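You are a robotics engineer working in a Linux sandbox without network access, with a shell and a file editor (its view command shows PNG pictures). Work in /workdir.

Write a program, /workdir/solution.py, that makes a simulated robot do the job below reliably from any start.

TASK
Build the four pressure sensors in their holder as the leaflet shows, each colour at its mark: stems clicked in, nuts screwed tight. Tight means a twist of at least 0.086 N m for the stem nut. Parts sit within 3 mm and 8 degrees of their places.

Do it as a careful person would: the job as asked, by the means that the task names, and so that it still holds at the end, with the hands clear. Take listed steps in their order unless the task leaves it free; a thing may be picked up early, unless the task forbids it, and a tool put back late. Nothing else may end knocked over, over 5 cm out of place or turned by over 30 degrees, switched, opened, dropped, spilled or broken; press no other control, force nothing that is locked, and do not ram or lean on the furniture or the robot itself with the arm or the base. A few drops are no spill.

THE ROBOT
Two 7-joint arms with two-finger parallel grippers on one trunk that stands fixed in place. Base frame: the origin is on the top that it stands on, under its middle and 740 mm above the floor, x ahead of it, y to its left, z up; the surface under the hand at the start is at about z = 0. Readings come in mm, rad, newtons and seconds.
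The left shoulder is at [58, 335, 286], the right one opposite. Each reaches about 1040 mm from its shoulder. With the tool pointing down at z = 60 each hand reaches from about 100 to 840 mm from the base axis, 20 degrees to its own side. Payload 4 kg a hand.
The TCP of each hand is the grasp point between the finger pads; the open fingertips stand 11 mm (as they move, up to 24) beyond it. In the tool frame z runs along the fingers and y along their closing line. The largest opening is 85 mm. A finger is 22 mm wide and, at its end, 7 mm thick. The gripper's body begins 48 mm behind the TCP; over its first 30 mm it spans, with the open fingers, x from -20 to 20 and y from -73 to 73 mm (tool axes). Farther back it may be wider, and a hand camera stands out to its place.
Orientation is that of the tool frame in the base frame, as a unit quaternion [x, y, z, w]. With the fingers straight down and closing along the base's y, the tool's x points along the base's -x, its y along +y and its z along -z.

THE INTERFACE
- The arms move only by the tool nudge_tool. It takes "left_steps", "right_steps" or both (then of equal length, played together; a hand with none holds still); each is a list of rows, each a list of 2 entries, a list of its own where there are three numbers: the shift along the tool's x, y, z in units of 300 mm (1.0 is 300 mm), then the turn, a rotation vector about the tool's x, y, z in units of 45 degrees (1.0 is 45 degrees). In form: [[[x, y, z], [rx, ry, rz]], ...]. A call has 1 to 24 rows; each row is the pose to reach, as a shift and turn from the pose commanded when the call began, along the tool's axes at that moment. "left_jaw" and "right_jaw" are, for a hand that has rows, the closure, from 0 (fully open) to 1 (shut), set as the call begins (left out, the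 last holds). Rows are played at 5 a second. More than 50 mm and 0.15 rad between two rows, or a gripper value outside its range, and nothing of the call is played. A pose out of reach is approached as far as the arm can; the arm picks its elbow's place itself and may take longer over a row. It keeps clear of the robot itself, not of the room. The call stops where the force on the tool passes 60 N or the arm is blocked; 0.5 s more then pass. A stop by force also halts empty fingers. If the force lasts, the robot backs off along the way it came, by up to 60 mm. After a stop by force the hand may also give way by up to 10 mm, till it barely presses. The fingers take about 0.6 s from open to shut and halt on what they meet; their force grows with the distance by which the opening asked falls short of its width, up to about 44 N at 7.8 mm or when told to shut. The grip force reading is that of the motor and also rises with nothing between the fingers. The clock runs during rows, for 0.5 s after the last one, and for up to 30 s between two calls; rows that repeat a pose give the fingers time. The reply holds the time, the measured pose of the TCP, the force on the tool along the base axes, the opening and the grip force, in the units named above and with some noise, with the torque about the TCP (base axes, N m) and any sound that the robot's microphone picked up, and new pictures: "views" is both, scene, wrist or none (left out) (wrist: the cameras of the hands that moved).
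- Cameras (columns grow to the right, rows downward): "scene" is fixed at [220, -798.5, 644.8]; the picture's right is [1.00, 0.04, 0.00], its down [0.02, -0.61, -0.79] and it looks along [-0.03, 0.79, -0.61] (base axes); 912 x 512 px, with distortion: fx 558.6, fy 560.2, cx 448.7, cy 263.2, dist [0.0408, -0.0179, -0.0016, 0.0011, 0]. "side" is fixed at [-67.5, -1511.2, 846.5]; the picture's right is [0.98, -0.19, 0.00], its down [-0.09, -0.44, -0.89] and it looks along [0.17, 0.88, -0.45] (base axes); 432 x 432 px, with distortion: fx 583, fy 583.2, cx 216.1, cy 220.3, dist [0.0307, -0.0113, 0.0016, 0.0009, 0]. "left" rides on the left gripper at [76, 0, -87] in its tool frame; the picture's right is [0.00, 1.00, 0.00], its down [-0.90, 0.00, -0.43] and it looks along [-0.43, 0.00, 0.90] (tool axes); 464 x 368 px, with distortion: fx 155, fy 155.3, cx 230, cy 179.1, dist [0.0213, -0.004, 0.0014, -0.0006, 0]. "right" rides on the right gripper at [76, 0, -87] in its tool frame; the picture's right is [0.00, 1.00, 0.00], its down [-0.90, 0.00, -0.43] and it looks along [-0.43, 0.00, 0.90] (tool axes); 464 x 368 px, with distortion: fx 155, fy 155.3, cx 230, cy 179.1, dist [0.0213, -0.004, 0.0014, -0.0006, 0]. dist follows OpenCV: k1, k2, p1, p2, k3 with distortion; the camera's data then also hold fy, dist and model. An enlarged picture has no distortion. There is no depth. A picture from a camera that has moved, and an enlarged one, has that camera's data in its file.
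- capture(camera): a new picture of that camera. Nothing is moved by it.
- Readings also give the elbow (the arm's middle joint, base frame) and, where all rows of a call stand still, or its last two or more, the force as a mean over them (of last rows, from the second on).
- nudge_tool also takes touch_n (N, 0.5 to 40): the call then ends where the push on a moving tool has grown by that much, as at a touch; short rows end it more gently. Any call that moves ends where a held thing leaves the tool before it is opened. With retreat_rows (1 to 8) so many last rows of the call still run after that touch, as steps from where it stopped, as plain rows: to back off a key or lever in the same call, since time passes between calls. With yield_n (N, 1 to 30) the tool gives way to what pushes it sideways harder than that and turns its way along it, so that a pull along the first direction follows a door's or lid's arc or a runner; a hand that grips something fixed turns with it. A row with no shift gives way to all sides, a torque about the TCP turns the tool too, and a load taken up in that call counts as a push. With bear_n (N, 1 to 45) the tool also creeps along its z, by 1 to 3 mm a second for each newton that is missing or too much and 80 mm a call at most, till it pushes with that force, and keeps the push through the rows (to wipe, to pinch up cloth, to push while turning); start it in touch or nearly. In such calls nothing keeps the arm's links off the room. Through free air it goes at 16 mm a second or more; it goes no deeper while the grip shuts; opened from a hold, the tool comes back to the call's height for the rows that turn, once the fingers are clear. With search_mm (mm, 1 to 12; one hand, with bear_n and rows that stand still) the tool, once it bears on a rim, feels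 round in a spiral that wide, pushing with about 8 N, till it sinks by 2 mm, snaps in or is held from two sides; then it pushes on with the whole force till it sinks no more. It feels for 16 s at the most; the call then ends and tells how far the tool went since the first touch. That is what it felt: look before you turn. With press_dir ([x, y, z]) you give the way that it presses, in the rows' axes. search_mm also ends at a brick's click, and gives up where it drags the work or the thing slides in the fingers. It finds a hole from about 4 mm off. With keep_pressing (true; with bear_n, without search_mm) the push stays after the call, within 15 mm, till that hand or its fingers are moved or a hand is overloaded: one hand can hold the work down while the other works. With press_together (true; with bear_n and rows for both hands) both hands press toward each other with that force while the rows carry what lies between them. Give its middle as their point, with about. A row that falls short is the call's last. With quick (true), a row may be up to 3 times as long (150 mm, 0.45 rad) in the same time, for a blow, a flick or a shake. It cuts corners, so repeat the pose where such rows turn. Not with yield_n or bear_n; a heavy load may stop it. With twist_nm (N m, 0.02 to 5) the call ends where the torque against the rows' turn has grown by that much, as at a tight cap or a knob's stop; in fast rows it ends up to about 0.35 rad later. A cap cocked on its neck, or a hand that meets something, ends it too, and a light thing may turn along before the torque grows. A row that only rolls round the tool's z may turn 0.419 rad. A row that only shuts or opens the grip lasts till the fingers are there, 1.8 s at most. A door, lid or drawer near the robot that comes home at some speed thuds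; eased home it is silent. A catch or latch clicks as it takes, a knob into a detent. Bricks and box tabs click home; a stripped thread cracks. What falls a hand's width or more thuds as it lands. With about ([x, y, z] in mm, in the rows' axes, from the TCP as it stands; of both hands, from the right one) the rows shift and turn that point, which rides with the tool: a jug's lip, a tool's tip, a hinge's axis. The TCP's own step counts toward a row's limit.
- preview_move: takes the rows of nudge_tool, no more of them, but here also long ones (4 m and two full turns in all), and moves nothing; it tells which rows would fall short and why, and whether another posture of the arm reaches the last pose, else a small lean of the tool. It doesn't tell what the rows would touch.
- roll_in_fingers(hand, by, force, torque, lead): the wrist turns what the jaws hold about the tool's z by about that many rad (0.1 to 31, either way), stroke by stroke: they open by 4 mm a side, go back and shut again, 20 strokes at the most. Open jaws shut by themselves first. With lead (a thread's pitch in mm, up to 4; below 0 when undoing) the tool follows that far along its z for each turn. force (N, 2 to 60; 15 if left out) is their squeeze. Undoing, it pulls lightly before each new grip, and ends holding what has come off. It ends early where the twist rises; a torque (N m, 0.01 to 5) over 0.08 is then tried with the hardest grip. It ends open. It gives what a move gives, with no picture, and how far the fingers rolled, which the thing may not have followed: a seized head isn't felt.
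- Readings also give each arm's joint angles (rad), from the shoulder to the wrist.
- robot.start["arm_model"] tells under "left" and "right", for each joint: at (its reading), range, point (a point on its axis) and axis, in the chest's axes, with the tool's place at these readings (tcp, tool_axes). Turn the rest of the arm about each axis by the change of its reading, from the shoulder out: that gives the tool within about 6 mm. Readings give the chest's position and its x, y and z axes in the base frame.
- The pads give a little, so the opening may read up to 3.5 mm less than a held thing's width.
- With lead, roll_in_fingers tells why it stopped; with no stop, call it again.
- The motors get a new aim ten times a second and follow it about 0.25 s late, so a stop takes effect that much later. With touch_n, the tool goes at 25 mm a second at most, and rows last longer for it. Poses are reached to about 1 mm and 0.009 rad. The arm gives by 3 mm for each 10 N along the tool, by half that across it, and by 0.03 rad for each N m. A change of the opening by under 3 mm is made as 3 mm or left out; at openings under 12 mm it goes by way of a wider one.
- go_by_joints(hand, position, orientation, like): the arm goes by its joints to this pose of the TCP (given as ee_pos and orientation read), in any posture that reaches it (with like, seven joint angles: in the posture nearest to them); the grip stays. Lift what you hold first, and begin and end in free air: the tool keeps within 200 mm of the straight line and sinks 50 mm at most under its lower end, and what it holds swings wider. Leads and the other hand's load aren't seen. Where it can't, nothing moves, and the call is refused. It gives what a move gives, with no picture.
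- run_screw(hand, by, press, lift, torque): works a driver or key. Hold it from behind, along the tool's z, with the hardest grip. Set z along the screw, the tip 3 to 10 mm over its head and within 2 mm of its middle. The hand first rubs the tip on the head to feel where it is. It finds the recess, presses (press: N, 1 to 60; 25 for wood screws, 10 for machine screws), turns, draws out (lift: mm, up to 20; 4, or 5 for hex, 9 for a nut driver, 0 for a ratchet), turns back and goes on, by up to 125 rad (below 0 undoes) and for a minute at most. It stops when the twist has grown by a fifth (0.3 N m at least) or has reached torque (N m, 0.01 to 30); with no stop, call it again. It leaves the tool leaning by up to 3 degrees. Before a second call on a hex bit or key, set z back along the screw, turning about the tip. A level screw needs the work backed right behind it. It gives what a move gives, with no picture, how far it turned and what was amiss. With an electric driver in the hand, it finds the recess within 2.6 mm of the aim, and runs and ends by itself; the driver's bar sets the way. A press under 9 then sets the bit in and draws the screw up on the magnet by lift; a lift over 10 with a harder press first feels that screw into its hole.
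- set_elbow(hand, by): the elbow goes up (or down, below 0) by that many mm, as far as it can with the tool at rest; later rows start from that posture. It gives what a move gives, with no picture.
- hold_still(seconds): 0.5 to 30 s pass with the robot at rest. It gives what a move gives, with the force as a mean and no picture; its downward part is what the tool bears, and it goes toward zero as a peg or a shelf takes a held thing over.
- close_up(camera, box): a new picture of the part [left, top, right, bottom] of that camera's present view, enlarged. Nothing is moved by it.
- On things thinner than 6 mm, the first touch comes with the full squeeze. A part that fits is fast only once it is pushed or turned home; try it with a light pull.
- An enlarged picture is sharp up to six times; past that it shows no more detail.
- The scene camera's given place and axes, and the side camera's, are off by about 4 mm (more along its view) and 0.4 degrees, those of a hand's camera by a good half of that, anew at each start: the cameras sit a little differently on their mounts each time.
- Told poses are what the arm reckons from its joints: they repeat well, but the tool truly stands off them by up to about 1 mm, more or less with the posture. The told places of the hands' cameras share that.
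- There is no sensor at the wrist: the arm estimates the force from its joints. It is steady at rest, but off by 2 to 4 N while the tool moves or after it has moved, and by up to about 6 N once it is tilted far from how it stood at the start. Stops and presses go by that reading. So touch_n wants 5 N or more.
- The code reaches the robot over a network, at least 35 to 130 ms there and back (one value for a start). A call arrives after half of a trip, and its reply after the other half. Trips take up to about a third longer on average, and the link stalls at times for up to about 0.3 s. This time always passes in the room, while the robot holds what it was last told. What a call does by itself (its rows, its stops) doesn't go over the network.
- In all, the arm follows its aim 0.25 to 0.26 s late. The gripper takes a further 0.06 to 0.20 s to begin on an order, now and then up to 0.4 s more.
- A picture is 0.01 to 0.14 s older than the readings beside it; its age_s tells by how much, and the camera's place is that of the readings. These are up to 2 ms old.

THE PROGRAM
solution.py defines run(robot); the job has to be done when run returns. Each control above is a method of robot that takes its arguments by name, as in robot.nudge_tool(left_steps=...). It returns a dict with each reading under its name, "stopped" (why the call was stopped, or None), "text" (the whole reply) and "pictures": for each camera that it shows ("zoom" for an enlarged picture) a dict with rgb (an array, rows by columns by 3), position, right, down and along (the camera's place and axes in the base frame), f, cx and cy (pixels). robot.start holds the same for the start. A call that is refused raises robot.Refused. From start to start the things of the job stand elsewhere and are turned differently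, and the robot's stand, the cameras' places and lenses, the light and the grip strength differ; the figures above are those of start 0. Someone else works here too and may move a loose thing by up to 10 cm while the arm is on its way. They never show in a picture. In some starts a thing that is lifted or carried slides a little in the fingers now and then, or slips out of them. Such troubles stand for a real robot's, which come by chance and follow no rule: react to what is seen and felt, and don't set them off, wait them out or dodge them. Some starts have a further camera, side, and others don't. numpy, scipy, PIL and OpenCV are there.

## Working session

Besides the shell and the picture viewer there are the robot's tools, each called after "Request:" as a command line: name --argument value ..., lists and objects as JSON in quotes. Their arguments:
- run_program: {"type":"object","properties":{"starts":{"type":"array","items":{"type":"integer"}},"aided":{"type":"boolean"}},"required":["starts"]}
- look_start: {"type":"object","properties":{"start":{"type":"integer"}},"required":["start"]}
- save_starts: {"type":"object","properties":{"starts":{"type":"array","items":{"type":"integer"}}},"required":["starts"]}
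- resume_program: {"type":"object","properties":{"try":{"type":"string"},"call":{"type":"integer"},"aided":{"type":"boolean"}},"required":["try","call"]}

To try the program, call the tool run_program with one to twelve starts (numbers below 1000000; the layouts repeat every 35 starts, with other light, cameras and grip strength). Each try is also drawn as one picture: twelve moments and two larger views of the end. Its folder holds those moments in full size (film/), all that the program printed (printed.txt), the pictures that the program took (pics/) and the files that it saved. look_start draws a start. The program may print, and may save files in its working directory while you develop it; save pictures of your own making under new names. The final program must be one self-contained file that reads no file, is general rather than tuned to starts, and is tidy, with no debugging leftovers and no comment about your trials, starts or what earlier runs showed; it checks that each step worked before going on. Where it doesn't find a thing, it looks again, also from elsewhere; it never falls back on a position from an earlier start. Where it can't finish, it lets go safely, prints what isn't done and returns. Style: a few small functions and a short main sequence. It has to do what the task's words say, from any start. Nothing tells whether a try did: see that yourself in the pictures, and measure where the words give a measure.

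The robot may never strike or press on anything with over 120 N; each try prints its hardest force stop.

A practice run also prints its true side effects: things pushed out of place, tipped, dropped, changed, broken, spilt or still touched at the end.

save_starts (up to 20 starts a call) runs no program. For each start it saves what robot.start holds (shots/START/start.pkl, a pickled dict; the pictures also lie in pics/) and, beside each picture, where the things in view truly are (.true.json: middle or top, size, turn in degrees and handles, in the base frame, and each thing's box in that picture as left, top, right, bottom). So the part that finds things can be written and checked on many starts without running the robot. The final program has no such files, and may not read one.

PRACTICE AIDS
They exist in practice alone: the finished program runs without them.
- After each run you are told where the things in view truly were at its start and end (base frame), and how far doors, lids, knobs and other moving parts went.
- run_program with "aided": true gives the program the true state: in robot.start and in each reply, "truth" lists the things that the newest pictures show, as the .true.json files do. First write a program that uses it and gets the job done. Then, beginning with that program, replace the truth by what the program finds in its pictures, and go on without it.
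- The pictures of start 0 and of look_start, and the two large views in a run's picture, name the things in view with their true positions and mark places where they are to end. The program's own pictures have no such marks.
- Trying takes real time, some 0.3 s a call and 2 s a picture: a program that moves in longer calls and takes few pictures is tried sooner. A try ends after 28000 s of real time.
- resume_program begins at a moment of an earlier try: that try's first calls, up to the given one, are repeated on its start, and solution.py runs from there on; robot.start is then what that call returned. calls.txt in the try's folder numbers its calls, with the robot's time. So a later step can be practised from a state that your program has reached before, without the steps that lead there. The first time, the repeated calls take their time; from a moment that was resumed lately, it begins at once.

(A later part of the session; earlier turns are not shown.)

View /workdir/tmp/m.png

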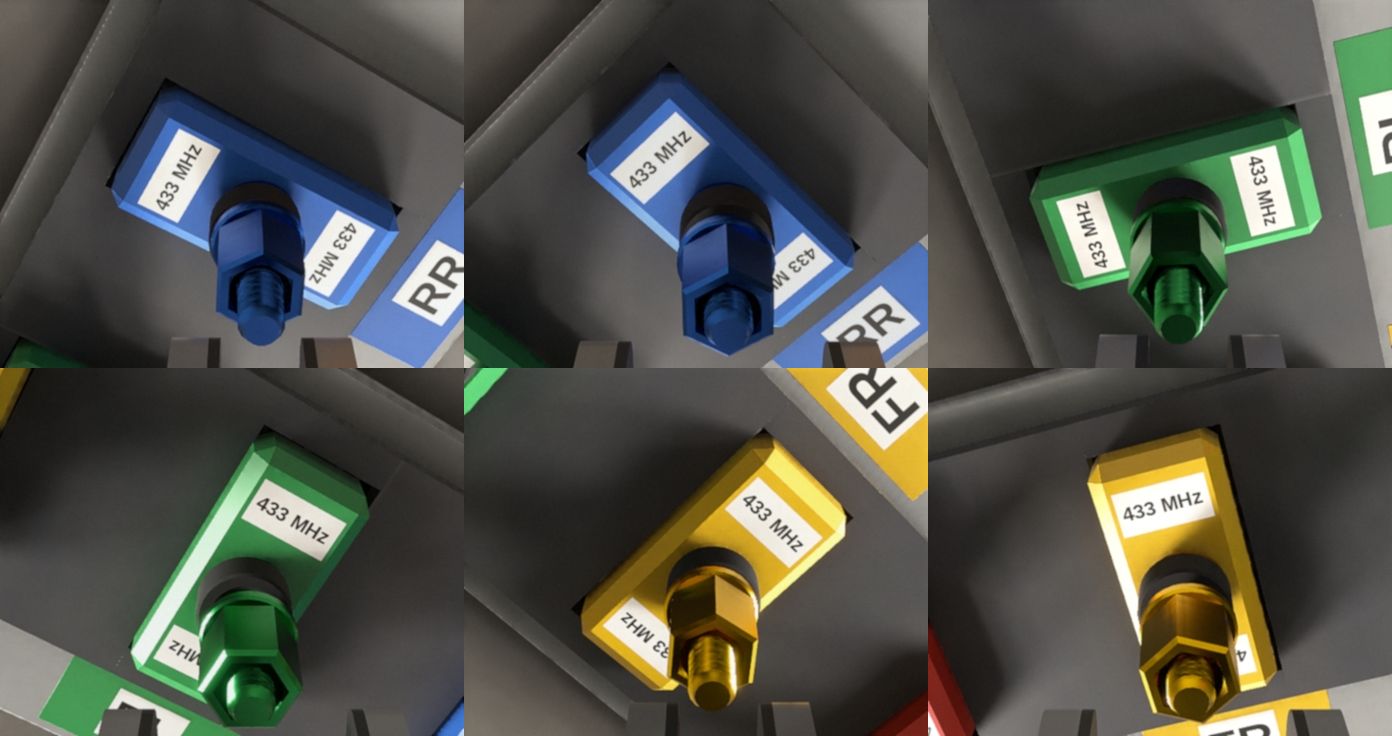

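Request:
run_program --starts '[49,50,51,52,54,55,56,35,38,39,40,44]'

```text
start 49: the program ran to its end; ended at 1892 s after 689 calls; force stops 0; side effects: none; picture: runs/031_start49/film.png
truly, at the start (base frame, mm): wheel sensor middle [204.0, 34.0, 9.0], turned -11.0 degrees; rubber grommet middle [151.0, 50.0, 5.0], turned -22.0 degrees; wheel sensor middle [295.0, 266.0, 9.0], turned 136.0 degrees; rubber grommet middle [449.0, 183.0, 5.0], turned -47.0 degrees; wheel sensor middle [315.0, 139.0, 9.0], turned 81.0 degrees; rubber grommet middle [244.0, -79.0, 5.0], turned -99.0 degrees; wheel sensor middle [523.0, 232.0, 9.0], turned -153.0 degrees; rubber grommet middle [477.0, -316.0, 5.0], turned -12.0 degrees; sensor stem middle [338.0, -381.0, 34.0], turned -106.0 degrees; stem nut middle [234.0, -392.0, 11.0], turned -30.0 degrees; sensor stem middle [369.0, -487.0, 6.0], turned -74.0 degrees; stem nut middle [169.0, -379.0, 11.0], turned 54.0 degrees; sensor stem middle [292.0, -278.0, 6.0], turned -130.0 degrees; stem nut middle [117.0, -504.0, 11.0], turned -132.0 degrees; sensor stem middle [318.0, -329.0, 6.0], turned 15.0 degrees; stem nut middle [175.0, -209.0, 11.0], turned -16.0 degrees
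truly, at the end (base frame, mm): wheel sensor middle [380.0, 25.0, 17.0], turned 91.0 degrees; rubber grommet middle [380.0, 24.0, 33.0], turned -59.0 degrees; wheel sensor middle [380.0, -45.0, 17.0], turned 91.0 degrees; rubber grommet middle [380.0, -115.0, 33.0], turned -84.0 degrees; wheel sensor middle [380.0, -115.0, 17.0], turned 91.0 degrees; rubber grommet middle [380.0, -45.0, 33.0], turned -76.0 degrees; wheel sensor middle [380.0, -185.0, 17.0], turned 91.0 degrees; rubber grommet middle [380.0, -185.0, 33.0], turned 18.0 degrees; sensor stem middle [380.0, 25.0, 43.0], turned 33.0 degrees; stem nut middle [380.0, 25.0, 48.0], turned -112.0 degrees; sensor stem middle [380.0, -45.0, 43.0], turned -44.0 degrees; stem nut middle [380.0, -45.0, 48.0], turned 25.0 degrees; sensor stem middle [380.0, -115.0, 43.0], turned 180.0 degrees; stem nut middle [380.0, -115.0, 48.0], turned 165.0 degrees; sensor stem middle [380.0, -185.0, 43.0], turned -162.0 degrees; stem nut middle [380.0, -185.0, 48.0], turned -35.0 degrees
not done: nothing
calls 689 sim 1892 real 2163 cpu 39 {'build_in': 20}

start 50: the program ran to its end; ended at 3863 s after 2314 calls; force stops 0; side effects: none; picture: runs/031_start50/film.png
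truly, at the start (base frame, mm): wheel sensor middle [182.0, 148.0, 9.0], turned -179.0 degrees; rubber grommet middle [156.0, 441.0, 5.0], turned 174.0 degrees; wheel sensor middle [241.0, 242.0, 9.0], turned 18.0 degrees; rubber grommet middle [286.0, -88.0, 5.0], turned 30.0 degrees; wheel sensor middle [458.0, 231.0, 9.0], turned -105.0 degrees; rubber grommet middle [477.0, 89.0, 5.0], turned 94.0 degrees; wheel sensor middle [365.0, 390.0, 9.0], turned -174.0 degrees; rubber grommet middle [298.0, 183.0, 5.0], turned -53.0 degrees; sensor stem middle [308.0, -241.0, 6.0], turned -45.0 degrees; stem nut middle [245.0, -90.0, 11.0], turned -75.0 degrees; sensor stem middle [363.0, -341.0, 6.0], turned -136.0 degrees; stem nut middle [283.0, -271.0, 11.0], turned 165.0 degrees; sensor stem middle [435.0, -165.0, 6.0], turned -99.0 degrees; stem nut middle [85.0, -205.0, 11.0], turned -93.0 degrees; sensor stem middle [370.0, -195.0, 34.0], turned -90.0 degrees; stem nut middle [207.0, -113.0, 11.0], turned 11.0 degrees
truly, at the end (base frame, mm): wheel sensor middle [380.0, 175.0, 17.0], turned 91.0 degrees; rubber grommet middle [380.0, 175.0, 33.0], turned -146.0 degrees; wheel sensor middle [289.0, 187.0, 17.0], turned 10.0 degrees; rubber grommet middle [286.0, -88.0, 5.0], turned 30.0 degrees; wheel sensor middle [380.0, 35.0, 17.0], turned -90.0 degrees; rubber grommet middle [380.0, -36.0, 33.0], turned 82.0 degrees; wheel sensor middle [380.0, -35.0, 17.0], turned 90.0 degrees; rubber grommet middle [297.0, 180.0, 5.0], turned -50.0 degrees; sensor stem middle [380.0, 175.0, 43.0], turned -73.0 degrees; stem nut middle [380.0, 175.0, 48.0], turned -61.0 degrees; sensor stem middle [363.0, -341.0, 6.0], turned -136.0 degrees; stem nut middle [283.0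, -271.0, 11.0], turned 165.0 degrees; sensor stem middle [380.0, 35.0, 43.0], turned -31.0 degrees; stem nut middle [85.0, -205.0, 11.0], turned -93.0 degrees; sensor stem middle [380.0, -35.0, 43.0], turned -66.0 degrees; stem nut middle [380.0, -35.0, 48.0], turned -49.0 degrees
not done: yellow sensor, yellow sensor's stem, yellow sensor's grommet, green sensor's grommet, yellow sensor's nut, green sensor's nut
calls 2314 sim 3863 real 4588 cpu 1314 {'survey': 17, 'find_part': 1255, 'inspect': 151, 'build_in': 1289}

start 51: the program ran to its end; ended at 1912 s after 731 calls; force stops 0; side effects: none; picture: runs/031_start51/film.png
truly, at the start (base frame, mm): wheel sensor middle [297.0, 116.0, 9.0], turned 176.0 degrees; rubber grommet middle [221.0, 155.0, 5.0], turned 75.0 degrees; wheel sensor middle [129.0, 195.0, 9.0], turned 21.0 degrees; rubber grommet middle [427.0, 235.0, 5.0], turned -146.0 degrees; wheel sensor middle [339.0, 184.0, 9.0], turned -91.0 degrees; rubber grommet middle [444.0, -166.0, 5.0], turned -159.0 degrees; wheel sensor middle [319.0, 282.0, 9.0], turned -2.0 degrees; rubber grommet middle [304.0, 2.0, 5.0], turned -132.0 degrees; sensor stem middle [405.0, -391.0, 6.0], turned -35.0 degrees; stem nut middle [150.0, -191.0, 11.0], turned -175.0 degrees; sensor stem middle [332.0, -510.0, 6.0], turned -87.0 degrees; stem nut middle [192.0, -272.0, 11.0], turned 18.0 degrees; sensor stem middle [427.0, -283.0, 6.0], turned -74.0 degrees; stem nut middle [185.0, -405.0, 11.0], turned -174.0 degrees; sensor stem middle [418.0, -331.0, 6.0], turned -94.0 degrees; stem nut middle [254.0, -186.0, 11.0], turned -87.0 degrees
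truly, at the end (base frame, mm): wheel sensor middle [380.0, 25.0, 17.0], turned 91.0 degrees; rubber grommet middle [380.0, 25.0, 33.0], turned 46.0 degrees; wheel sensor middle [380.0, -45.0, 17.0], turned 91.0 degrees; rubber grommet middle [380.0, -116.0, 33.0], turned 175.0 degrees; wheel sensor middle [380.0, -115.0, 17.0], turned -89.0 degrees; rubber grommet middle [379.0, -186.0, 33.0], turned -164.0 degrees; wheel sensor middle [380.0, -185.0, 17.0], turned -89.0 degrees; rubber grommet middle [380.0, -45.0, 33.0], turned -154.0 degrees; sensor stem middle [380.0, 25.0, 43.0], turned 107.0 degrees; stem nut middle [380.0, 25.0, 48.0], turned -169.0 degrees; sensor stem middle [380.0, -45.0, 43.0], turned -149.0 degrees; stem nut middle [380.0, -45.0, 48.0], turned 115.0 degrees; sensor stem middle [380.0, -115.0, 43.0], turned -178.0 degrees; stem nut middle [380.0, -115.0, 48.0], turned 117.0 degrees; sensor stem middle [380.0, -185.0, 43.0], turned 166.0 degrees; stem nut middle [380.0, -185.0, 48.0], turned -155.0 degrees
not done: nothing
calls 731 sim 1912 real 2266 cpu 60 {'find_part': 26, 'build_in': 28}

start 52: the program ran to its end; ended at 1848 s after 697 calls; force stops 0; side effects: none; picture: runs/031_start52/film.png
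truly, at the start (base frame, mm): wheel sensor middle [261.0, 197.0, 9.0], turned 111.0 degrees; rubber grommet middle [528.0, 360.0, 5.0], turned -151.0 degrees; wheel sensor middle [293.0, 311.0, 9.0], turned 43.0 degrees; rubber grommet middle [308.0, -19.0, 5.0], turned -97.0 degrees; wheel sensor middle [476.0, 153.0, 9.0], turned 159.0 degrees; rubber grommet middle [300.0, -58.0, 5.0], turned -46.0 degrees; wheel sensor middle [414.0, 272.0, 9.0], turned -141.0 degrees; rubber grommet middle [268.0, 111.0, 5.0], turned -136.0 degrees; sensor stem middle [413.0, -288.0, 6.0], turned 16.0 degrees; stem nut middle [184.0, -231.0, 11.0], turned -85.0 degrees; sensor stem middle [421.0, -360.0, 6.0], turned 49.0 degrees; stem nut middle [229.0, -228.0, 11.0], turned -8.0 degrees; sensor stem middle [475.0, -190.0, 6.0], turned 7.0 degrees; stem nut middle [228.0, -365.0, 11.0], turned -149.0 degrees; sensor stem middle [437.0, -216.0, 6.0], turned -38.0 degrees; stem nut middle [448.0, -103.0, 11.0], turned -104.0 degrees
truly, at the end (base frame, mm): wheel sensor middle [380.0, 125.0, 17.0], turned 91.0 degrees; rubber grommet middle [380.0, -86.0, 33.0], turned -145.0 degrees; wheel sensor middle [380.0, 55.0, 17.0], turned 91.0 degrees; rubber grommet middle [380.0, -16.0, 33.0], turned -74.0 degrees; wheel sensor middle [380.0, -15.0, 17.0], turned 91.0 degrees; rubber grommet middle [380.0, 54.0, 33.0], turned -45.0 degrees; wheel sensor middle [380.0, -85.0, 17.0], turned 91.0 degrees; rubber grommet middle [380.0, 125.0, 33.0], turned -152.0 degrees; sensor stem middle [380.0, 125.0, 43.0], turned -92.0 degrees; stem nut middle [380.0, 125.0, 48.0], turned -51.0 degrees; sensor stem middle [380.0, 55.0, 43.0], turned 165.0 degrees; stem nut middle [380.0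, 55.0, 48.0], turned -67.0 degrees; sensor stem middle [380.0, -15.0, 43.0], turned -135.0 degrees; stem nut middle [380.0, -15.0, 48.0], turned -172.0 degrees; sensor stem middle [380.0, -85.0, 43.0], turned 46.0 degrees; stem nut middle [380.0, -85.0, 48.0], turned 145.0 degrees
not done: nothing
calls 697 sim 1848 real 2213 cpu 58 {'find_part': 24, 'build_in': 27}

start 54: the program ran to its end; ended at 2037 s after 809 calls; force stops 0; side effects: none; picture: runs/031_start54/film.png
truly, at the start (base frame, mm): wheel sensor middle [129.0, 149.0, 9.0], turned 61.0 degrees; rubber grommet middle [292.0, 296.0, 5.0], turned -154.0 degrees; wheel sensor middle [163.0, 262.0, 9.0], turned -9.0 degrees; rubber grommet middle [104.0, -103.0, 5.0], turned -108.0 degrees; wheel sensor middle [281.0, 230.0, 9.0], turned -55.0 degrees; rubber grommet middle [157.0, -56.0, 5.0], turned 111.0 degrees; wheel sensor middle [448.0, 357.0, 9.0], turned 97.0 degrees; rubber grommet middle [379.0, 36.0, 5.0], turned -82.0 degrees; sensor stem middle [324.0, -305.0, 6.0], turned -29.0 degrees; stem nut middle [84.0, -169.0, 11.0], turned -64.0 degrees; sensor stem middle [315.0, -343.0, 6.0], turned -24.0 degrees; stem nut middle [126.0, -249.0, 11.0], turned -15.0 degrees; sensor stem middle [382.0, -167.0, 6.0], turned -54.0 degrees; stem nut middle [165.0, -381.0, 11.0], turned -76.0 degrees; sensor stem middle [329.0, -253.0, 6.0], turned -96.0 degrees; stem nut middle [207.0, -19.0, 11.0], turned 109.0 degrees
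truly, at the end (base frame, mm): wheel sensor middle [280.0, 125.0, 17.0], turned 91.0 degrees; rubber grommet middle [280.0, -15.0, 33.0], turned -158.0 degrees; wheel sensor middle [280.0, 55.0, 17.0], turned -89.0 degrees; rubber grommet middle [280.0, 125.0, 33.0], turned -75.0 degrees; wheel sensor middle [280.0, -15.0, 17.0], turned -89.0 degrees; rubber grommet middle [280.0, 55.0, 33.0], turned 138.0 degrees; wheel sensor middle [280.0, -85.0, 17.0], turned 91.0 degrees; rubber grommet middle [280.0, -85.0, 33.0], turned -81.0 degrees; sensor stem middle [280.0, 125.0, 43.0], turned 180.0 degrees; stem nut middle [280.0, 125.0, 48.0], turned 11.0 degrees; sensor stem middle [280.0, 55.0, 43.0], turned 179.0 degrees; stem nut middle [280.0, 55.0, 48.0], turned 34.0 degrees; sensor stem middle [280.0, -15.0, 43.0], turned 48.0 degrees; stem nut middle [280.0, -15.0, 48.0], turned -17.0 degrees; sensor stem middle [280.0, -85.0, 43.0], turned 15.0 degrees; stem nut middle [280.0, -85.0, 48.0], turned 88.0 degrees
not done: nothing
calls 809 sim 2037 real 2361 cpu 78 {'find_part': 41, 'build_in': 31}

start 55: the program ran to its end; ended at 1885 s after 719 calls; force stops 0; side effects: none; picture: runs/031_start55/film.png
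truly, at the start (base frame, mm): wheel sensor middle [150.0, 79.0, 9.0], turned -18.0 degrees; rubber grommet middle [245.0, -131.0, 5.0], turned 7.0 degrees; wheel sensor middle [167.0, 276.0, 9.0], turned 178.0 degrees; rubber grommet middle [443.0, -55.0, 5.0], turned 39.0 degrees; wheel sensor middle [237.0, 203.0, 9.0], turned 16.0 degrees; rubber grommet middle [394.0, -277.0, 5.0], turned -55.0 degrees; wheel sensor middle [468.0, 350.0, 9.0], turned 93.0 degrees; rubber grommet middle [186.0, -173.0, 5.0], turned 65.0 degrees; sensor stem middle [310.0, -399.0, 6.0], turned -13.0 degrees; stem nut middle [101.0, -208.0, 11.0], turned -161.0 degrees; sensor stem middle [383.0, -502.0, 6.0], turned -154.0 degrees; stem nut middle [136.0, -313.0, 11.0], turned 0.0 degrees; sensor stem middle [345.0, -227.0, 14.0], turned 159.0 degrees; stem nut middle [220.0, -302.0, 11.0], turned 149.0 degrees; sensor stem middle [311.0, -349.0, 6.0], turned -96.0 degrees; stem nut middle [327.0, -293.0, 11.0], turned 18.0 degrees
truly, at the end (base frame, mm): wheel sensor middle [380.0, 25.0, 17.0], turned -89.0 degrees; rubber grommet middle [379.0, -45.0, 33.0], turned 22.0 degrees; wheel sensor middle [380.0, -45.0, 17.0], turned -89.0 degrees; rubber grommet middle [380.0, -185.0, 33.0], turned 35.0 degrees; wheel sensor middle [380.0, -115.0, 17.0], turned -89.0 degrees; rubber grommet middle [380.0, -116.0, 33.0], turned -31.0 degrees; wheel sensor middle [380.0, -185.0, 17.0], turned 91.0 degrees; rubber grommet middle [380.0, 25.0, 33.0], turned 106.0 degrees; sensor stem middle [380.0, 25.0, 43.0], turned 108.0 degrees; stem nut middle [380.0, 25.0, 48.0], turned -110.0 degrees; sensor stem middle [380.0, -45.0, 43.0], turned -119.0 degrees; stem nut middle [380.0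, -45.0, 48.0], turned -35.0 degrees; sensor stem middle [380.0, -115.0, 43.0], turned -90.0 degrees; stem nut middle [380.0, -115.0, 48.0], turned 86.0 degrees; sensor stem middle [380.0, -185.0, 43.0], turned 165.0 degrees; stem nut middle [380.0, -185.0, 48.0], turned -33.0 degrees
not done: nothing
calls 719 sim 1885 real 2160 cpu 46 {'build_in': 28}

start 56: the program ran to its end; ended at 1990 s after 759 calls; force stops 0; side effects: none; picture: runs/031_start56/film.png
truly, at the start (base frame, mm): wheel sensor middle [233.0, 56.0, 9.0], turned -116.0 degrees; rubber grommet middle [249.0, -137.0, 5.0], turned 170.0 degrees; wheel sensor middle [234.0, 232.0, 9.0], turned -172.0 degrees; rubber grommet middle [267.0, -221.0, 5.0], turned -65.0 degrees; wheel sensor middle [341.0, 220.0, 9.0], turned -99.0 degrees; rubber grommet middle [126.0, 35.0, 5.0], turned -36.0 degrees; wheel sensor middle [425.0, 177.0, 9.0], turned -10.0 degrees; rubber grommet middle [192.0, -55.0, 5.0], turned -97.0 degrees; sensor stem middle [396.0, -373.0, 6.0], turned -18.0 degrees; stem nut middle [144.0, -295.0, 11.0], turned -151.0 degrees; sensor stem middle [434.0, -432.0, 6.0], turned -88.0 degrees; stem nut middle [199.0, -361.0, 11.0], turned -80.0 degrees; sensor stem middle [454.0, -282.0, 6.0], turned -12.0 degrees; stem nut middle [375.0, -518.0, 11.0], turned 81.0 degrees; sensor stem middle [395.0, -291.0, 6.0], turned 169.0 degrees; stem nut middle [278.0, -308.0, 11.0], turned 172.0 degrees
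truly, at the end (base frame, mm): wheel sensor middle [381.0, 25.0, 17.0], turned -90.0 degrees; rubber grommet middle [380.0, -116.0, 33.0], turned -178.0 degrees; wheel sensor middle [381.0, -45.0, 17.0], turned 90.0 degrees; rubber grommet middle [380.0, -186.0, 33.0], turned -48.0 degrees; wheel sensor middle [380.0, -115.0, 17.0], turned -89.0 degrees; rubber grommet middle [381.0, 24.0, 33.0], turned -19.0 degrees; wheel sensor middle [380.0, -185.0, 17.0], turned -89.0 degrees; rubber grommet middle [380.0, -45.0, 33.0], turned -76.0 degrees; sensor stem middle [381.0, 25.0, 43.0], turned 37.0 degrees; stem nut middle [381.0, 25.0, 48.0], turned 132.0 degrees; sensor stem middle [381.0, -45.0, 43.0], turned -150.0 degrees; stem nut middle [381.0, -45.0, 48.0], turned -174.0 degrees; sensor stem middle [380.0, -115.0, 43.0], turned -58.0 degrees; stem nut middle [380.0, -115.0, 48.0], turned 38.0 degrees; sensor stem middle [380.0, -185.0, 43.0], turned 135.0 degrees; stem nut middle [380.0, -185.0, 48.0], turned 100.0 degrees
not done: nothing
calls 759 sim 1990 real 2390 cpu 56 {'find_part': 22, 'build_in': 29}

start 35: the program ran to its end; ended at 1896 s after 706 calls; force stops 0; side effects: none; picture: runs/031_start35/film.png
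truly, at the start (base frame, mm): wheel sensor middle [261.0, 247.0, 9.0], turned 101.0 degrees; rubber grommet middle [397.0, 352.0, 5.0], turned -69.0 degrees; wheel sensor middle [154.0, 293.0, 9.0], turned 151.0 degrees; rubber grommet middle [254.0, 165.0, 5.0], turned -142.0 degrees; wheel sensor middle [395.0, 165.0, 9.0], turned 168.0 degrees; rubber grommet middle [178.0, -84.0, 5.0], turned 42.0 degrees; wheel sensor middle [382.0, 245.0, 9.0], turned 98.0 degrees; rubber grommet middle [403.0, -37.0, 5.0], turned -147.0 degrees; sensor stem middle [354.0, -312.0, 6.0], turned -159.0 degrees; stem nut middle [149.0, -172.0, 11.0], turned 149.0 degrees; sensor stem middle [388.0, -321.0, 6.0], turned 82.0 degrees; stem nut middle [240.0, -194.0, 11.0], turned 24.0 degrees; sensor stem middle [386.0, -142.0, 11.0], turned -41.0 degrees; stem nut middle [238.0, -381.0, 11.0], turned -50.0 degrees; sensor stem middle [277.0, -300.0, 6.0], turned -15.0 degrees; stem nut middle [257.0, -39.0, 11.0], turned -93.0 degrees
truly, at the end (base frame, mm): wheel sensor middle [330.0, 125.0, 17.0], turned 91.0 degrees; rubber grommet middle [330.0, -85.0, 33.0], turned -135.0 degrees; wheel sensor middle [330.0, 55.0, 17.0], turned -89.0 degrees; rubber grommet middle [330.0, 54.0, 33.0], turned -146.0 degrees; wheel sensor middle [330.0, -15.0, 17.0], turned 91.0 degrees; rubber grommet middle [331.0, 125.0, 33.0], turned 77.0 degrees; wheel sensor middle [330.0, -85.0, 17.0], turned 91.0 degrees; rubber grommet middle [329.0, -15.0, 33.0], turned -56.0 degrees; sensor stem middle [330.0, 125.0, 43.0], turned 124.0 degrees; stem nut middle [330.0, 125.0, 48.0], turned -138.0 degrees; sensor stem middle [330.0, 55.0, 43.0], turned -88.0 degrees; stem nut middle [330.0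, 55.0, 48.0], turned 24.0 degrees; sensor stem middle [330.0, -15.0, 43.0], turned -118.0 degrees; stem nut middle [330.0, -15.0, 48.0], turned -43.0 degrees; sensor stem middle [330.0, -85.0, 43.0], turned 64.0 degrees; stem nut middle [330.0, -85.0, 48.0], turned -110.0 degrees
not done: nothing
calls 706 sim 1896 real 2319 cpu 82 {'find_part': 50, 'build_in': 27}

start 38: the program ran to its end; ended at 1942 s after 715 calls; force stops 0; side effects: none; picture: runs/031_start38/film.png
truly, at the start (base frame, mm): wheel sensor middle [212.0, 173.0, 9.0], turned 169.0 degrees; rubber grommet middle [293.0, -257.0, 5.0], turned -169.0 degrees; wheel sensor middle [287.0, 317.0, 9.0], turned -98.0 degrees; rubber grommet middle [202.0, 63.0, 5.0], turned 31.0 degrees; wheel sensor middle [284.0, -8.0, 9.0], turned -79.0 degrees; rubber grommet middle [503.0, 13.0, 5.0], turned -19.0 degrees; wheel sensor middle [452.0, 301.0, 9.0], turned 50.0 degrees; rubber grommet middle [257.0, -74.0, 5.0], turned -159.0 degrees; sensor stem middle [456.0, -377.0, 6.0], turned -16.0 degrees; stem nut middle [285.0, -320.0, 11.0], turned -133.0 degrees; sensor stem middle [438.0, -449.0, 6.0], turned -51.0 degrees; stem nut middle [295.0, -438.0, 11.0], turned 37.0 degrees; sensor stem middle [412.0, -262.0, 11.0], turned -48.0 degrees; stem nut middle [421.0, -521.0, 11.0], turned -69.0 degrees; sensor stem middle [473.0, -325.0, 6.0], turned -87.0 degrees; stem nut middle [197.0, -130.0, 11.0], turned -167.0 degrees
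truly, at the end (base frame, mm): wheel sensor middle [380.0, 25.0, 17.0], turned 91.0 degrees; rubber grommet middle [380.0, -116.0, 33.0], turned -160.0 degrees; wheel sensor middle [380.0, -45.0, 17.0], turned -89.0 degrees; rubber grommet middle [379.0, 25.0, 33.0], turned 15.0 degrees; wheel sensor middle [380.0, -115.0, 17.0], turned -89.0 degrees; rubber grommet middle [380.0, -185.0, 33.0], turned -43.0 degrees; wheel sensor middle [380.0, -185.0, 17.0], turned -89.0 degrees; rubber grommet middle [380.0, -46.0, 33.0], turned -172.0 degrees; sensor stem middle [380.0, 25.0, 43.0], turned 107.0 degrees; stem nut middle [380.0, 25.0, 48.0], turned -139.0 degrees; sensor stem middle [380.0, -45.0, 43.0], turned -15.0 degrees; stem nut middle [380.0, -45.0, 48.0], turned -50.0 degrees; sensor stem middle [380.0, -115.0, 43.0], turned 50.0 degrees; stem nut middle [380.0, -115.0, 48.0], turned -49.0 degrees; sensor stem middle [380.0, -185.0, 43.0], turned 47.0 degrees; stem nut middle [380.0, -185.0, 48.0], turned -168.0 degrees
not done: nothing
calls 715 sim 1942 real 2300 cpu 50 {'find_part': 20, 'build_in': 22}

start 39: the program ran to its end; ended at 2035 s after 816 calls; force stops 0; side effects: none; picture: runs/031_start39/film.png
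truly, at the start (base frame, mm): wheel sensor middle [261.0, 227.0, 9.0], turned -127.0 degrees; rubber grommet middle [304.0, 63.0, 5.0], turned 44.0 degrees; wheel sensor middle [398.0, 356.0, 9.0], turned 63.0 degrees; rubber grommet middle [468.0, 33.0, 5.0], turned 176.0 degrees; wheel sensor middle [464.0, 138.0, 9.0], turned 33.0 degrees; rubber grommet middle [480.0, 78.0, 5.0], turned -46.0 degrees; wheel sensor middle [530.0, 303.0, 9.0], turned 105.0 degrees; rubber grommet middle [463.0, -146.0, 5.0], turned -169.0 degrees; sensor stem middle [450.0, -378.0, 6.0], turned -105.0 degrees; stem nut middle [248.0, -364.0, 11.0], turned -62.0 degrees; sensor stem middle [496.0, -416.0, 6.0], turned 8.0 degrees; stem nut middle [198.0, -209.0, 11.0], turned -59.0 degrees; sensor stem middle [399.0, -222.0, 6.0], turned -110.0 degrees; stem nut middle [277.0, -310.0, 11.0], turned 22.0 degrees; sensor stem middle [451.0, -336.0, 6.0], turned -53.0 degrees; stem nut middle [233.0, -140.0, 11.0], turned 1.0 degrees
truly, at the end (base frame, mm): wheel sensor middle [380.0, 75.0, 17.0], turned -89.0 degrees; rubber grommet middle [381.0, 75.0, 33.0], turned 84.0 degrees; wheel sensor middle [380.0, 5.0, 17.0], turned -91.0 degrees; rubber grommet middle [379.0, -66.0, 33.0], turned 152.0 degrees; wheel sensor middle [380.0, -66.0, 17.0], turned 90.0 degrees; rubber grommet middle [381.0, -135.0, 33.0], turned -82.0 degrees; wheel sensor middle [380.0, -135.0, 17.0], turned 89.0 degrees; rubber grommet middle [381.0, 4.0, 33.0], turned -164.0 degrees; sensor stem middle [380.0, 75.0, 43.0], turned -138.0 degrees; stem nut middle [380.0, 75.0, 48.0], turned -141.0 degrees; sensor stem middle [380.0, 5.0, 43.0], turned -137.0 degrees; stem nut middle [380.0, 5.0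, 48.0], turned -52.0 degrees; sensor stem middle [380.0, -66.0, 43.0], turned 80.0 degrees; stem nut middle [380.0, -66.0, 48.0], turned 43.0 degrees; sensor stem middle [380.0, -135.0, 43.0], turned -146.0 degrees; stem nut middle [380.0, -135.0, 48.0], turned -7.0 degrees
not done: nothing
calls 816 sim 2035 real 2402 cpu 101 {'find_part': 53, 'inspect': 17, 'reach_for': 19, 'pick': 20, 'build_in': 48}

start 40: the program ran to its end; ended at 1740 s after 645 calls; force stops 0; side effects: none; picture: runs/031_start40/film.png
truly, at the start (base frame, mm): wheel sensor middle [315.0, 321.0, 9.0], turned -59.0 degrees; rubber grommet middle [443.0, 98.0, 5.0], turned 92.0 degrees; wheel sensor middle [232.0, 419.0, 9.0], turned 125.0 degrees; rubber grommet middle [296.0, 71.0, 5.0], turned 41.0 degrees; wheel sensor middle [428.0, 327.0, 9.0], turned -33.0 degrees; rubber grommet middle [427.0, -218.0, 5.0], turned 11.0 degrees; wheel sensor middle [318.0, 495.0, 9.0], turned -38.0 degrees; rubber grommet middle [248.0, 17.0, 5.0], turned -115.0 degrees; sensor stem middle [406.0, -264.0, 6.0], turned -122.0 degrees; stem nut middle [178.0, -102.0, 11.0], turned 119.0 degrees; sensor stem middle [435.0, -305.0, 6.0], turned -93.0 degrees; stem nut middle [230.0, -192.0, 11.0], turned -154.0 degrees; sensor stem middle [449.0, -149.0, 6.0], turned -26.0 degrees; stem nut middle [219.0, -263.0, 11.0], turned -22.0 degrees; sensor stem middle [362.0, -204.0, 34.0], turned -89.0 degrees; stem nut middle [222.0, -55.0, 11.0], turned -120.0 degrees
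truly, at the end (base frame, mm): wheel sensor middle [381.0, 175.0, 17.0], turned -89.0 degrees; rubber grommet middle [379.0, -36.0, 33.0], turned 84.0 degrees; wheel sensor middle [380.0, 105.0, 17.0], turned 91.0 degrees; rubber grommet middle [379.0, 105.0, 33.0], turned 32.0 degrees; wheel sensor middle [380.0, 35.0, 17.0], turned -89.0 degrees; rubber grommet middle [380.0, 35.0, 33.0], turned 47.0 degrees; wheel sensor middle [380.0, -35.0, 17.0], turned -89.0 degrees; rubber grommet middle [381.0, 175.0, 33.0], turned -117.0 degrees; sensor stem middle [381.0, 175.0, 43.0], turned -44.0 degrees; stem nut middle [381.0, 175.0, 48.0], turned 28.0 degrees; sensor stem middle [380.0, 105.0, 43.0], turned -120.0 degrees; stem nut middle [380.0, 105.0, 48.0], turned -154.0 degrees; sensor stem middle [380.0, 35.0, 43.0], turned 137.0 degrees; stem nut middle [380.0, 35.0, 48.0], turned 90.0 degrees; sensor stem middle [380.0, -35.0, 43.0], turned -64.0 degrees; stem nut middle [380.0, -35.0, 48.0], turned -110.0 degrees
not done: nothing
calls 645 sim 1740 real 2127 cpu 49 {'find_part': 24, 'build_in': 16}

start 44: the program ran to its end; ended at 1925 s after 710 calls; force stops 0; side effects: none; picture: runs/031_start44/film.png
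truly, at the start (base frame, mm): wheel sensor middle [186.0, 114.0, 9.0], turned -115.0 degrees; rubber grommet middle [90.0, 70.0, 5.0], turned -62.0 degrees; wheel sensor middle [343.0, 368.0, 9.0], turned 103.0 degrees; rubber grommet middle [519.0, -230.0, 5.0], turned -134.0 degrees; wheel sensor middle [378.0, 122.0, 9.0], turned -144.0 degrees; rubber grommet middle [323.0, 132.0, 5.0], turned -144.0 degrees; wheel sensor middle [345.0, 289.0, 9.0], turned -177.0 degrees; rubber grommet middle [308.0, -422.0, 5.0], turned -128.0 degrees; sensor stem middle [418.0, -406.0, 6.0], turned -134.0 degrees; stem nut middle [294.0, -308.0, 11.0], turned -138.0 degrees; sensor stem middle [407.0, -464.0, 6.0], turned -150.0 degrees; stem nut middle [219.0, -344.0, 11.0], turned -150.0 degrees; sensor stem middle [422.0, -242.0, 13.0], turned 143.0 degrees; stem nut middle [262.0, -363.0, 11.0], turned -62.0 degrees; sensor stem middle [405.0, -345.0, 6.0], turned 14.0 degrees; stem nut middle [300.0, -238.0, 11.0], turned 74.0 degrees
truly, at the end (base frame, mm): wheel sensor middle [380.0, 25.0, 17.0], turned -89.0 degrees; rubber grommet middle [381.0, 25.0, 33.0], turned -113.0 degrees; wheel sensor middle [380.0, -45.0, 17.0], turned 91.0 degrees; rubber grommet middle [380.0, -185.0, 33.0], turned -120.0 degrees; wheel sensor middle [380.0, -115.0, 17.0], turned -89.0 degrees; rubber grommet middle [379.0, -115.0, 33.0], turned -164.0 degrees; wheel sensor middle [380.0, -185.0, 17.0], turned 91.0 degrees; rubber grommet middle [379.0, -45.0, 33.0], turned -140.0 degrees; sensor stem middle [380.0, 25.0, 43.0], turned -118.0 degrees; stem nut middle [380.0, 25.0, 48.0], turned 130.0 degrees; sensor stem middle [380.0, -45.0, 43.0], turned -119.0 degrees; stem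 nut middle [380.0, -45.0, 48.0], turned -126.0 degrees; sensor stem middle [380.0, -115.0, 43.0], turned -177.0 degrees; stem nut middle [380.0, -115.0, 48.0], turned -152.0 degrees; sensor stem middle [380.0, -185.0, 43.0], turned -164.0 degrees; stem nut middle [380.0, -185.0, 48.0], turned 73.0 degrees
not done: nothing
calls 710 sim 1925 real 2306 cpu 60 {'find_part': 26, 'build_in': 26}
```

```bash
cd /workdir && for r in runs/031_*; do echo $r; grep PRINT $r/log.txt | grep -v "not done" | cut -c1-130 | head -12; done; ./lg 031_start50 108 215 170
```

```text
runs/031_start35
  93  141.1 PRINT red sensor: it is no longer there
 387  624.4 PRINT red sensor's grommet: the fingers did not get hold of it
runs/031_start38
 122  174.1 PRINT yellow sensor: it is no longer there
runs/031_start39
 125  190.1 PRINT yellow sensor: it is no longer there
 253  374.3 PRINT red sensor's stem: it slipped out of the fingers
 262  387.2 PRINT red sensor's stem: it is no longer there
 275  405.4 PRINT red sensor's stem: the fingers did not get hold of it
runs/031_start40
runs/031_start44
runs/031_start49
 184  264.2 PRINT blue sensor: it slipped out of the fingers
runs/031_start50
  96  137.8 PRINT red sensor: it is no longer there
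 136  195.8 PRINT yellow sensor: it slipped out of the fingers
 235  310.5 PRINT yellow sensor: it is not to be seen
 365  481.6 PRINT yellow sensor: it is not to be seen
 434  549.0 PRINT yellow sensor: it is not to be seen
 513  640.8 PRINT yellow sensor: it is not to be seen
 587  729.6 PRINT yellow sensor: it is not to be seen
 661  815.7 PRINT yellow sensor: it is not to be seen
 730  886.9 PRINT yellow sensor: it is not to be seen
 808  977.5 PRINT yellow sensor: it is not to be seen
 881 1064.6 PRINT yellow sensor: it is not to be seen
 958 1158.4 PRINT yellow sensor: it is not to be seen
runs/031_start51
runs/031_start52
runs/031_start54
 188  288.1 PRINT blue sensor: it slipped out of the fingers
 313  491.4 PRINT green sensor's stem: it slipped out of the fingers
 400  646.4 PRINT blue sensor's stem: it slipped out of the fingers
 616 1175.0 PRINT yellow sensor's nut: it slipped out of the fingers
runs/031_start55
runs/031_start56
  92  118.5 PRINT red sensor: it is no longer there
 439  731.4 PRINT red sensor's grommet: the fingers did not get hold of it
 108 153.5 . nudge r 3 {'right_jaw': 0.8} [198.9 99.5 31.1] F [-0.5 3.3 0.3] Tz 0.00 o26.0 g30 
 108 153.5 < pick red sensor right 
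 108 153.5 > carry 
 110 157.9 . nudge r 18 [378.8 175.8 66.4] F [0.6 3.4 -0.6] Tz -0.15 o26.0 g31 
 110 157.9 < carry [379.1 175.5 8. ],True 
 110 157.9 tilt 0 q [1.17 0.92 0.33 1.24 -0.31 1.02 -0.79]
 110 157.9 > insert 
 111 159.2 . nudge r 3 [379. 175.5 51.1] F [0.7 1.7 -0.5] Tz -0.04 o26.0 g30 
 112 161.6 . nudge r 9 {'touch_n': 6} [379.2 175.3 39.1] F [-1.3 0.7 4.3] Tz 0.03 o26.0 g30 
 113 163.6 . nudge r 3 {'right_jaw': 0.56} [379.1 175.2 39.1] F [0.1 2.8 -1. ] Tz 0.04 o36.7 g0 
 113 163.6 > press red sensor
 113 163.6 > stand_over red sensor
 115 165.6 . nudge r 6 [378.9 176. 108. ] F [-0.4 1.6 0.1] Tz -0.13 o36.7 g0 
 116 167.1 . nudge r 3 {'right_jaw': 1.0} [378.9 175.9 107.8] F [-0.5 1.7 0. ] Tz -0.13 o0.0 g28 
 117 167.1 < track red sensor 0.65 [379.6 176.1 16.5] ax[1. 0. 0.] 
 118 168.7 . nudge r 4 [379.9 176. 60.7] F [0.2 0.4 -1.7] Tz -0.06 o0.0 g28 
 118 168.7 < stand_over red sensor right,[379.6 176.1 49. ] 
 118 168.7 tilt 0 q [1.16 0.93 0.32 1.24 -0.3 1.02 -0.81]
 119 171.2 . nudge r 10 {'touch_n': 6} [380.1 175.9 48.6] F [0. 1.3 0.8] Tz -0.09 o0.0 g28 TOUCH9
 120 172.7 . nudge r 4 {'touch_n': 6} [380.4 176.6 48.7] F [0.2 1.6 0. ] Tz -0.12 o0.0 g29 TOUCH4
 121 173.9 . nudge r 3 [380.5 176.2 73.7] F [-0.5 1.9 -0.9] Tz -0.01 o0.0 g29 
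 121 173.9 > build_in yellow sensor
 121 173.9 > inspect yellow sensor
 123 177.4 . nudge r 13 [167.6 194.1 119.9] F [1. 3.5 0.9] Tz 0.10 o0.0 g29 
 125 178.9 . nudge r 4 [233.4 155.8 120.1] F [1. 1.4 -1. ] Tz -0.10 o0.0 g29 
 126 178.9 < find_part yellow sensor 0.91,[240.1 242.3 0. ] [240.1 242.3 8.5] ax[-0.31 0.95 0. ] 
 126 178.9 likeness 0.85
 126 178.9 < settle yellow sensor [240.1 242.3 0. ] [240.1 242.3 8.5] ax[-0.31 0.95 0. ] 
 126 178.9 < inspect yellow sensor True 
 126 178.9 > pick yellow sensor
 126 178.9 > reach_for yellow sensor
 128 182.3 . nudge r 11 [240.4 242.5 69.5] F [1.4 1.3 -0.8] Tz -0.16 o0.0 g29 
 129 183.9 . nudge r 3 {'right_jaw': 0.55} [240.4 242.5 69.5] F [1.8 1.4 -0.5] Tz -0.15 o38.1 g0 
 129 183.9 < reach_for yellow sensor right,[0. 0. 31.4],26 
 129 183.9 tilt 0 q [1.19 0.92 -0.15 1.2 0.14 1.03 0.54]
 130 183.9 < track yellow sensor 0.96 [240.5 241.4 8.5] ax[0.31 -0.95 0. ] 
 131 185.4 . nudge r 3 [240.7 240.8 68.9] F [2.3 1.9 -0.6] Tz -0.18 o38.1 g0 
 132 190.2 . nudge r 21 {'touch_n': 6} [240.9 241.7 31. ] F [0.9 2.4 -0.2] Tz -0.09 o38.1 g0 
 133 191.9 . nudge r 3 {'right_jaw': 0.8} [240.9 241.8 31.2] F [1. 2.4 0.2] Tz -0.09 o26.0 g29 
 133 191.9 < pick yellow sensor right 
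 133 191.9 > carry 
 135 194.4 . nudge r 20 [305.7 177.8 70.1] F [1. 2.7 -0.6] Tz -0.02 o16.8 g0 stopped in row 10 (right hand): the held thing left the tool
 136 195.8 . nudge r 3 {'right_jaw': 0.67} [305.7 177.7 70.2] F [1.2 2.9 -0.9] Tz -0.04 o28.1 g0 
 136 195.8 TROUBLE it slipped out of the fingers
 136 195.8 PRINT yellow sensor: it slipped out of the fingers
 136 195.8 > build_in yellow sensor
 136 195.8 > inspect yellow sensor
 138 198.2 . nudge r 8 [234.8 130.4 120.4] F [2.3 4. 0.7] Tz 0.05 o28.1 g0 
 140 199.8 . nudge r 4 [300.3 93.2 120. ] F [2.4 0.7 -0.3] Tz -0.08 o28.1 g0 
 141 199.8 < track red sensor 0.69 [379.7 176.2 16.5] ax[1. 0.01 0. ] 
 141 199.8 < track green sensor's grommet 0.12 [295.7 183.1 4.5] ax[0. 0. 1.] 
 141 199.8 < find_part yellow sensor 0.27,[287.8 188.1 17. ] [287.8 188.1 8.5] ax[-0.16 0.99 0. ] 
 141 199.8 < inspect yellow sensor False cpu1.1
 141 199.8 > survey 
 143 205.3 . nudge r 18 [528.2 -336.1 366.4] F [1.9 2.5 0.5] Tz -0.03 o28.1 g0 
 145 210.9 . nudge l 24 [455.1 263.8 349.7] F [-1. -0.4 0. ] Tz -0.22 o85.2 g0 
 146 211.7 . nudge l 1 [455.1 263.8 349.6] F [-1. -0.4 0. ] Tz -0.22 o85.2 g0 
 151 211.7 < survey 
 151 211.7 < find_part yellow sensor 0.49,[285.6 185.6 0. ] [285.6 185.6 8.5] ax[-0.01 1. 0. ] cpu2.0
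 151 211.7 > survey 
 153 220.0 . nudge l 24 [529.9 335.4 366.2] F [-0.7 0. 1.1] Tz -0.20 o85.2 g0 
 154 220.8 . nudge l 1 [529.8 335.4 366.3] F [-0.7 0.1 1.1] Tz -0.19 o85.2 g0 
 156 226.2 . nudge r 23 [240.6 270.6 350.2] F [2.3 1.8 -0.5] Tz 0.05 o28.1 g0 
 163 232.2 . nudge r 23 [528. -336.3 363.6] F [-0.1 2. -0.9] Tz 0.08 o28.1 g0 
 165 237.6 . nudge l 23 [481.2 434.4 350. ] F [-0.8 0. 1.7] Tz -0.05 o85.2 g0 
 172 243.7 . nudge l 23 [530.1 335.1 365.6] F [-0.2 1.5 1. ] Tz -0.09 o85.2 g0 
 174 249.3 . nudge r 24 [365. 34.6 352.8] F [1.3 2.6 0. ] Tz -0.15 o28.1 g0 
 175 251.7 . nudge r 9 [276.3 97.5 351.4] F [-1.6 2.2 0.3] Tz -0.08 o28.1 g0 
 176 253.3 . set_e r 0 {'by': 300} [276.3 97.8 351.4] F [-0.7 3.3 0.1] Tz -0.13 o28.1 g0 
 183 259.6 . nudge r 24 [518.6 -229.4 362.3] F [0. 3. -0.2] Tz -0.07 o28.1 g0 
 184 262.0 . nudge r 9 [530.3 -334.5 366.2] F [0.1 2.6 0.5] Tz -0.15 o28.1 g0 
 185 263.3 . set_e r 0 {'by': 300} [530.2 -334.6 366.4] F [0.3 2.4 0.3] Tz -0.10 o28.1 g0 
 187 268.7 . nudge l 23 [483.2 114.7 350. ] F [-0.1 0. 0.1] Tz -0.04 o85.2 g0 
 194 272.4 . nudge l 11 [297.5 -111.7 350.5] F [-0.5 -0.1 0.3] Tz -0.21 o85.2 g0 
 195 273.3 . set_e l 0 {'by': 300} [297.6 -111.5 350.5] F [-0.4 -0.1 0.2] Tz -0.21 o85.2 g0 
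 202 276.5 . nudge l 9 [431.7 -86.2 349. ] F [0. 0. 1.6] Tz -0.25 o85.2 g0 
 207 276.5 < survey 
 207 276.5 < find_part yellow sensor 0.49,[290.2 189.1 17. ] [290.2 189.1 8.5] ax[-0.17 0.98 0. ] cpu1.4
 207 276.5 > inspect yellow sensor
 209 282.9 . nudge l 17 [530.3 334.7 366.8] F [0.5 0.1 0.3] Tz -0.13 o85.2 g0 
 211 287.7 . nudge r 20 [232.3 124.7 121.4] F [0.1 1.6 1.4] Tz -0.06 o28.1 g0 
 213 289.3 . nudge r 4 [307.9 105.9 119.2] F [1.3 2.7 -0.6] Tz -0.08 o28.1 g0 
 214 289.3 < track green sensor's grommet 0.00 [295.7 183.1 4.5] ax[0. 0. 1.] 
 214 289.3 < find_part yellow sensor 0.31,[288.2 187. 17. ] [288.2 187. 8.5] ax[-0.14 0.99 0. ] 
 214 289.3 likeness 0.21
 214 289.3 < settle yellow sensor [288.2 187. 17. ] [288.2 187. 8.5] ax[-0.14 0.99 0. ] 
 214 289.3 < inspect yellow sensor False 
 214 289.3 > inspect yellow sensor
```

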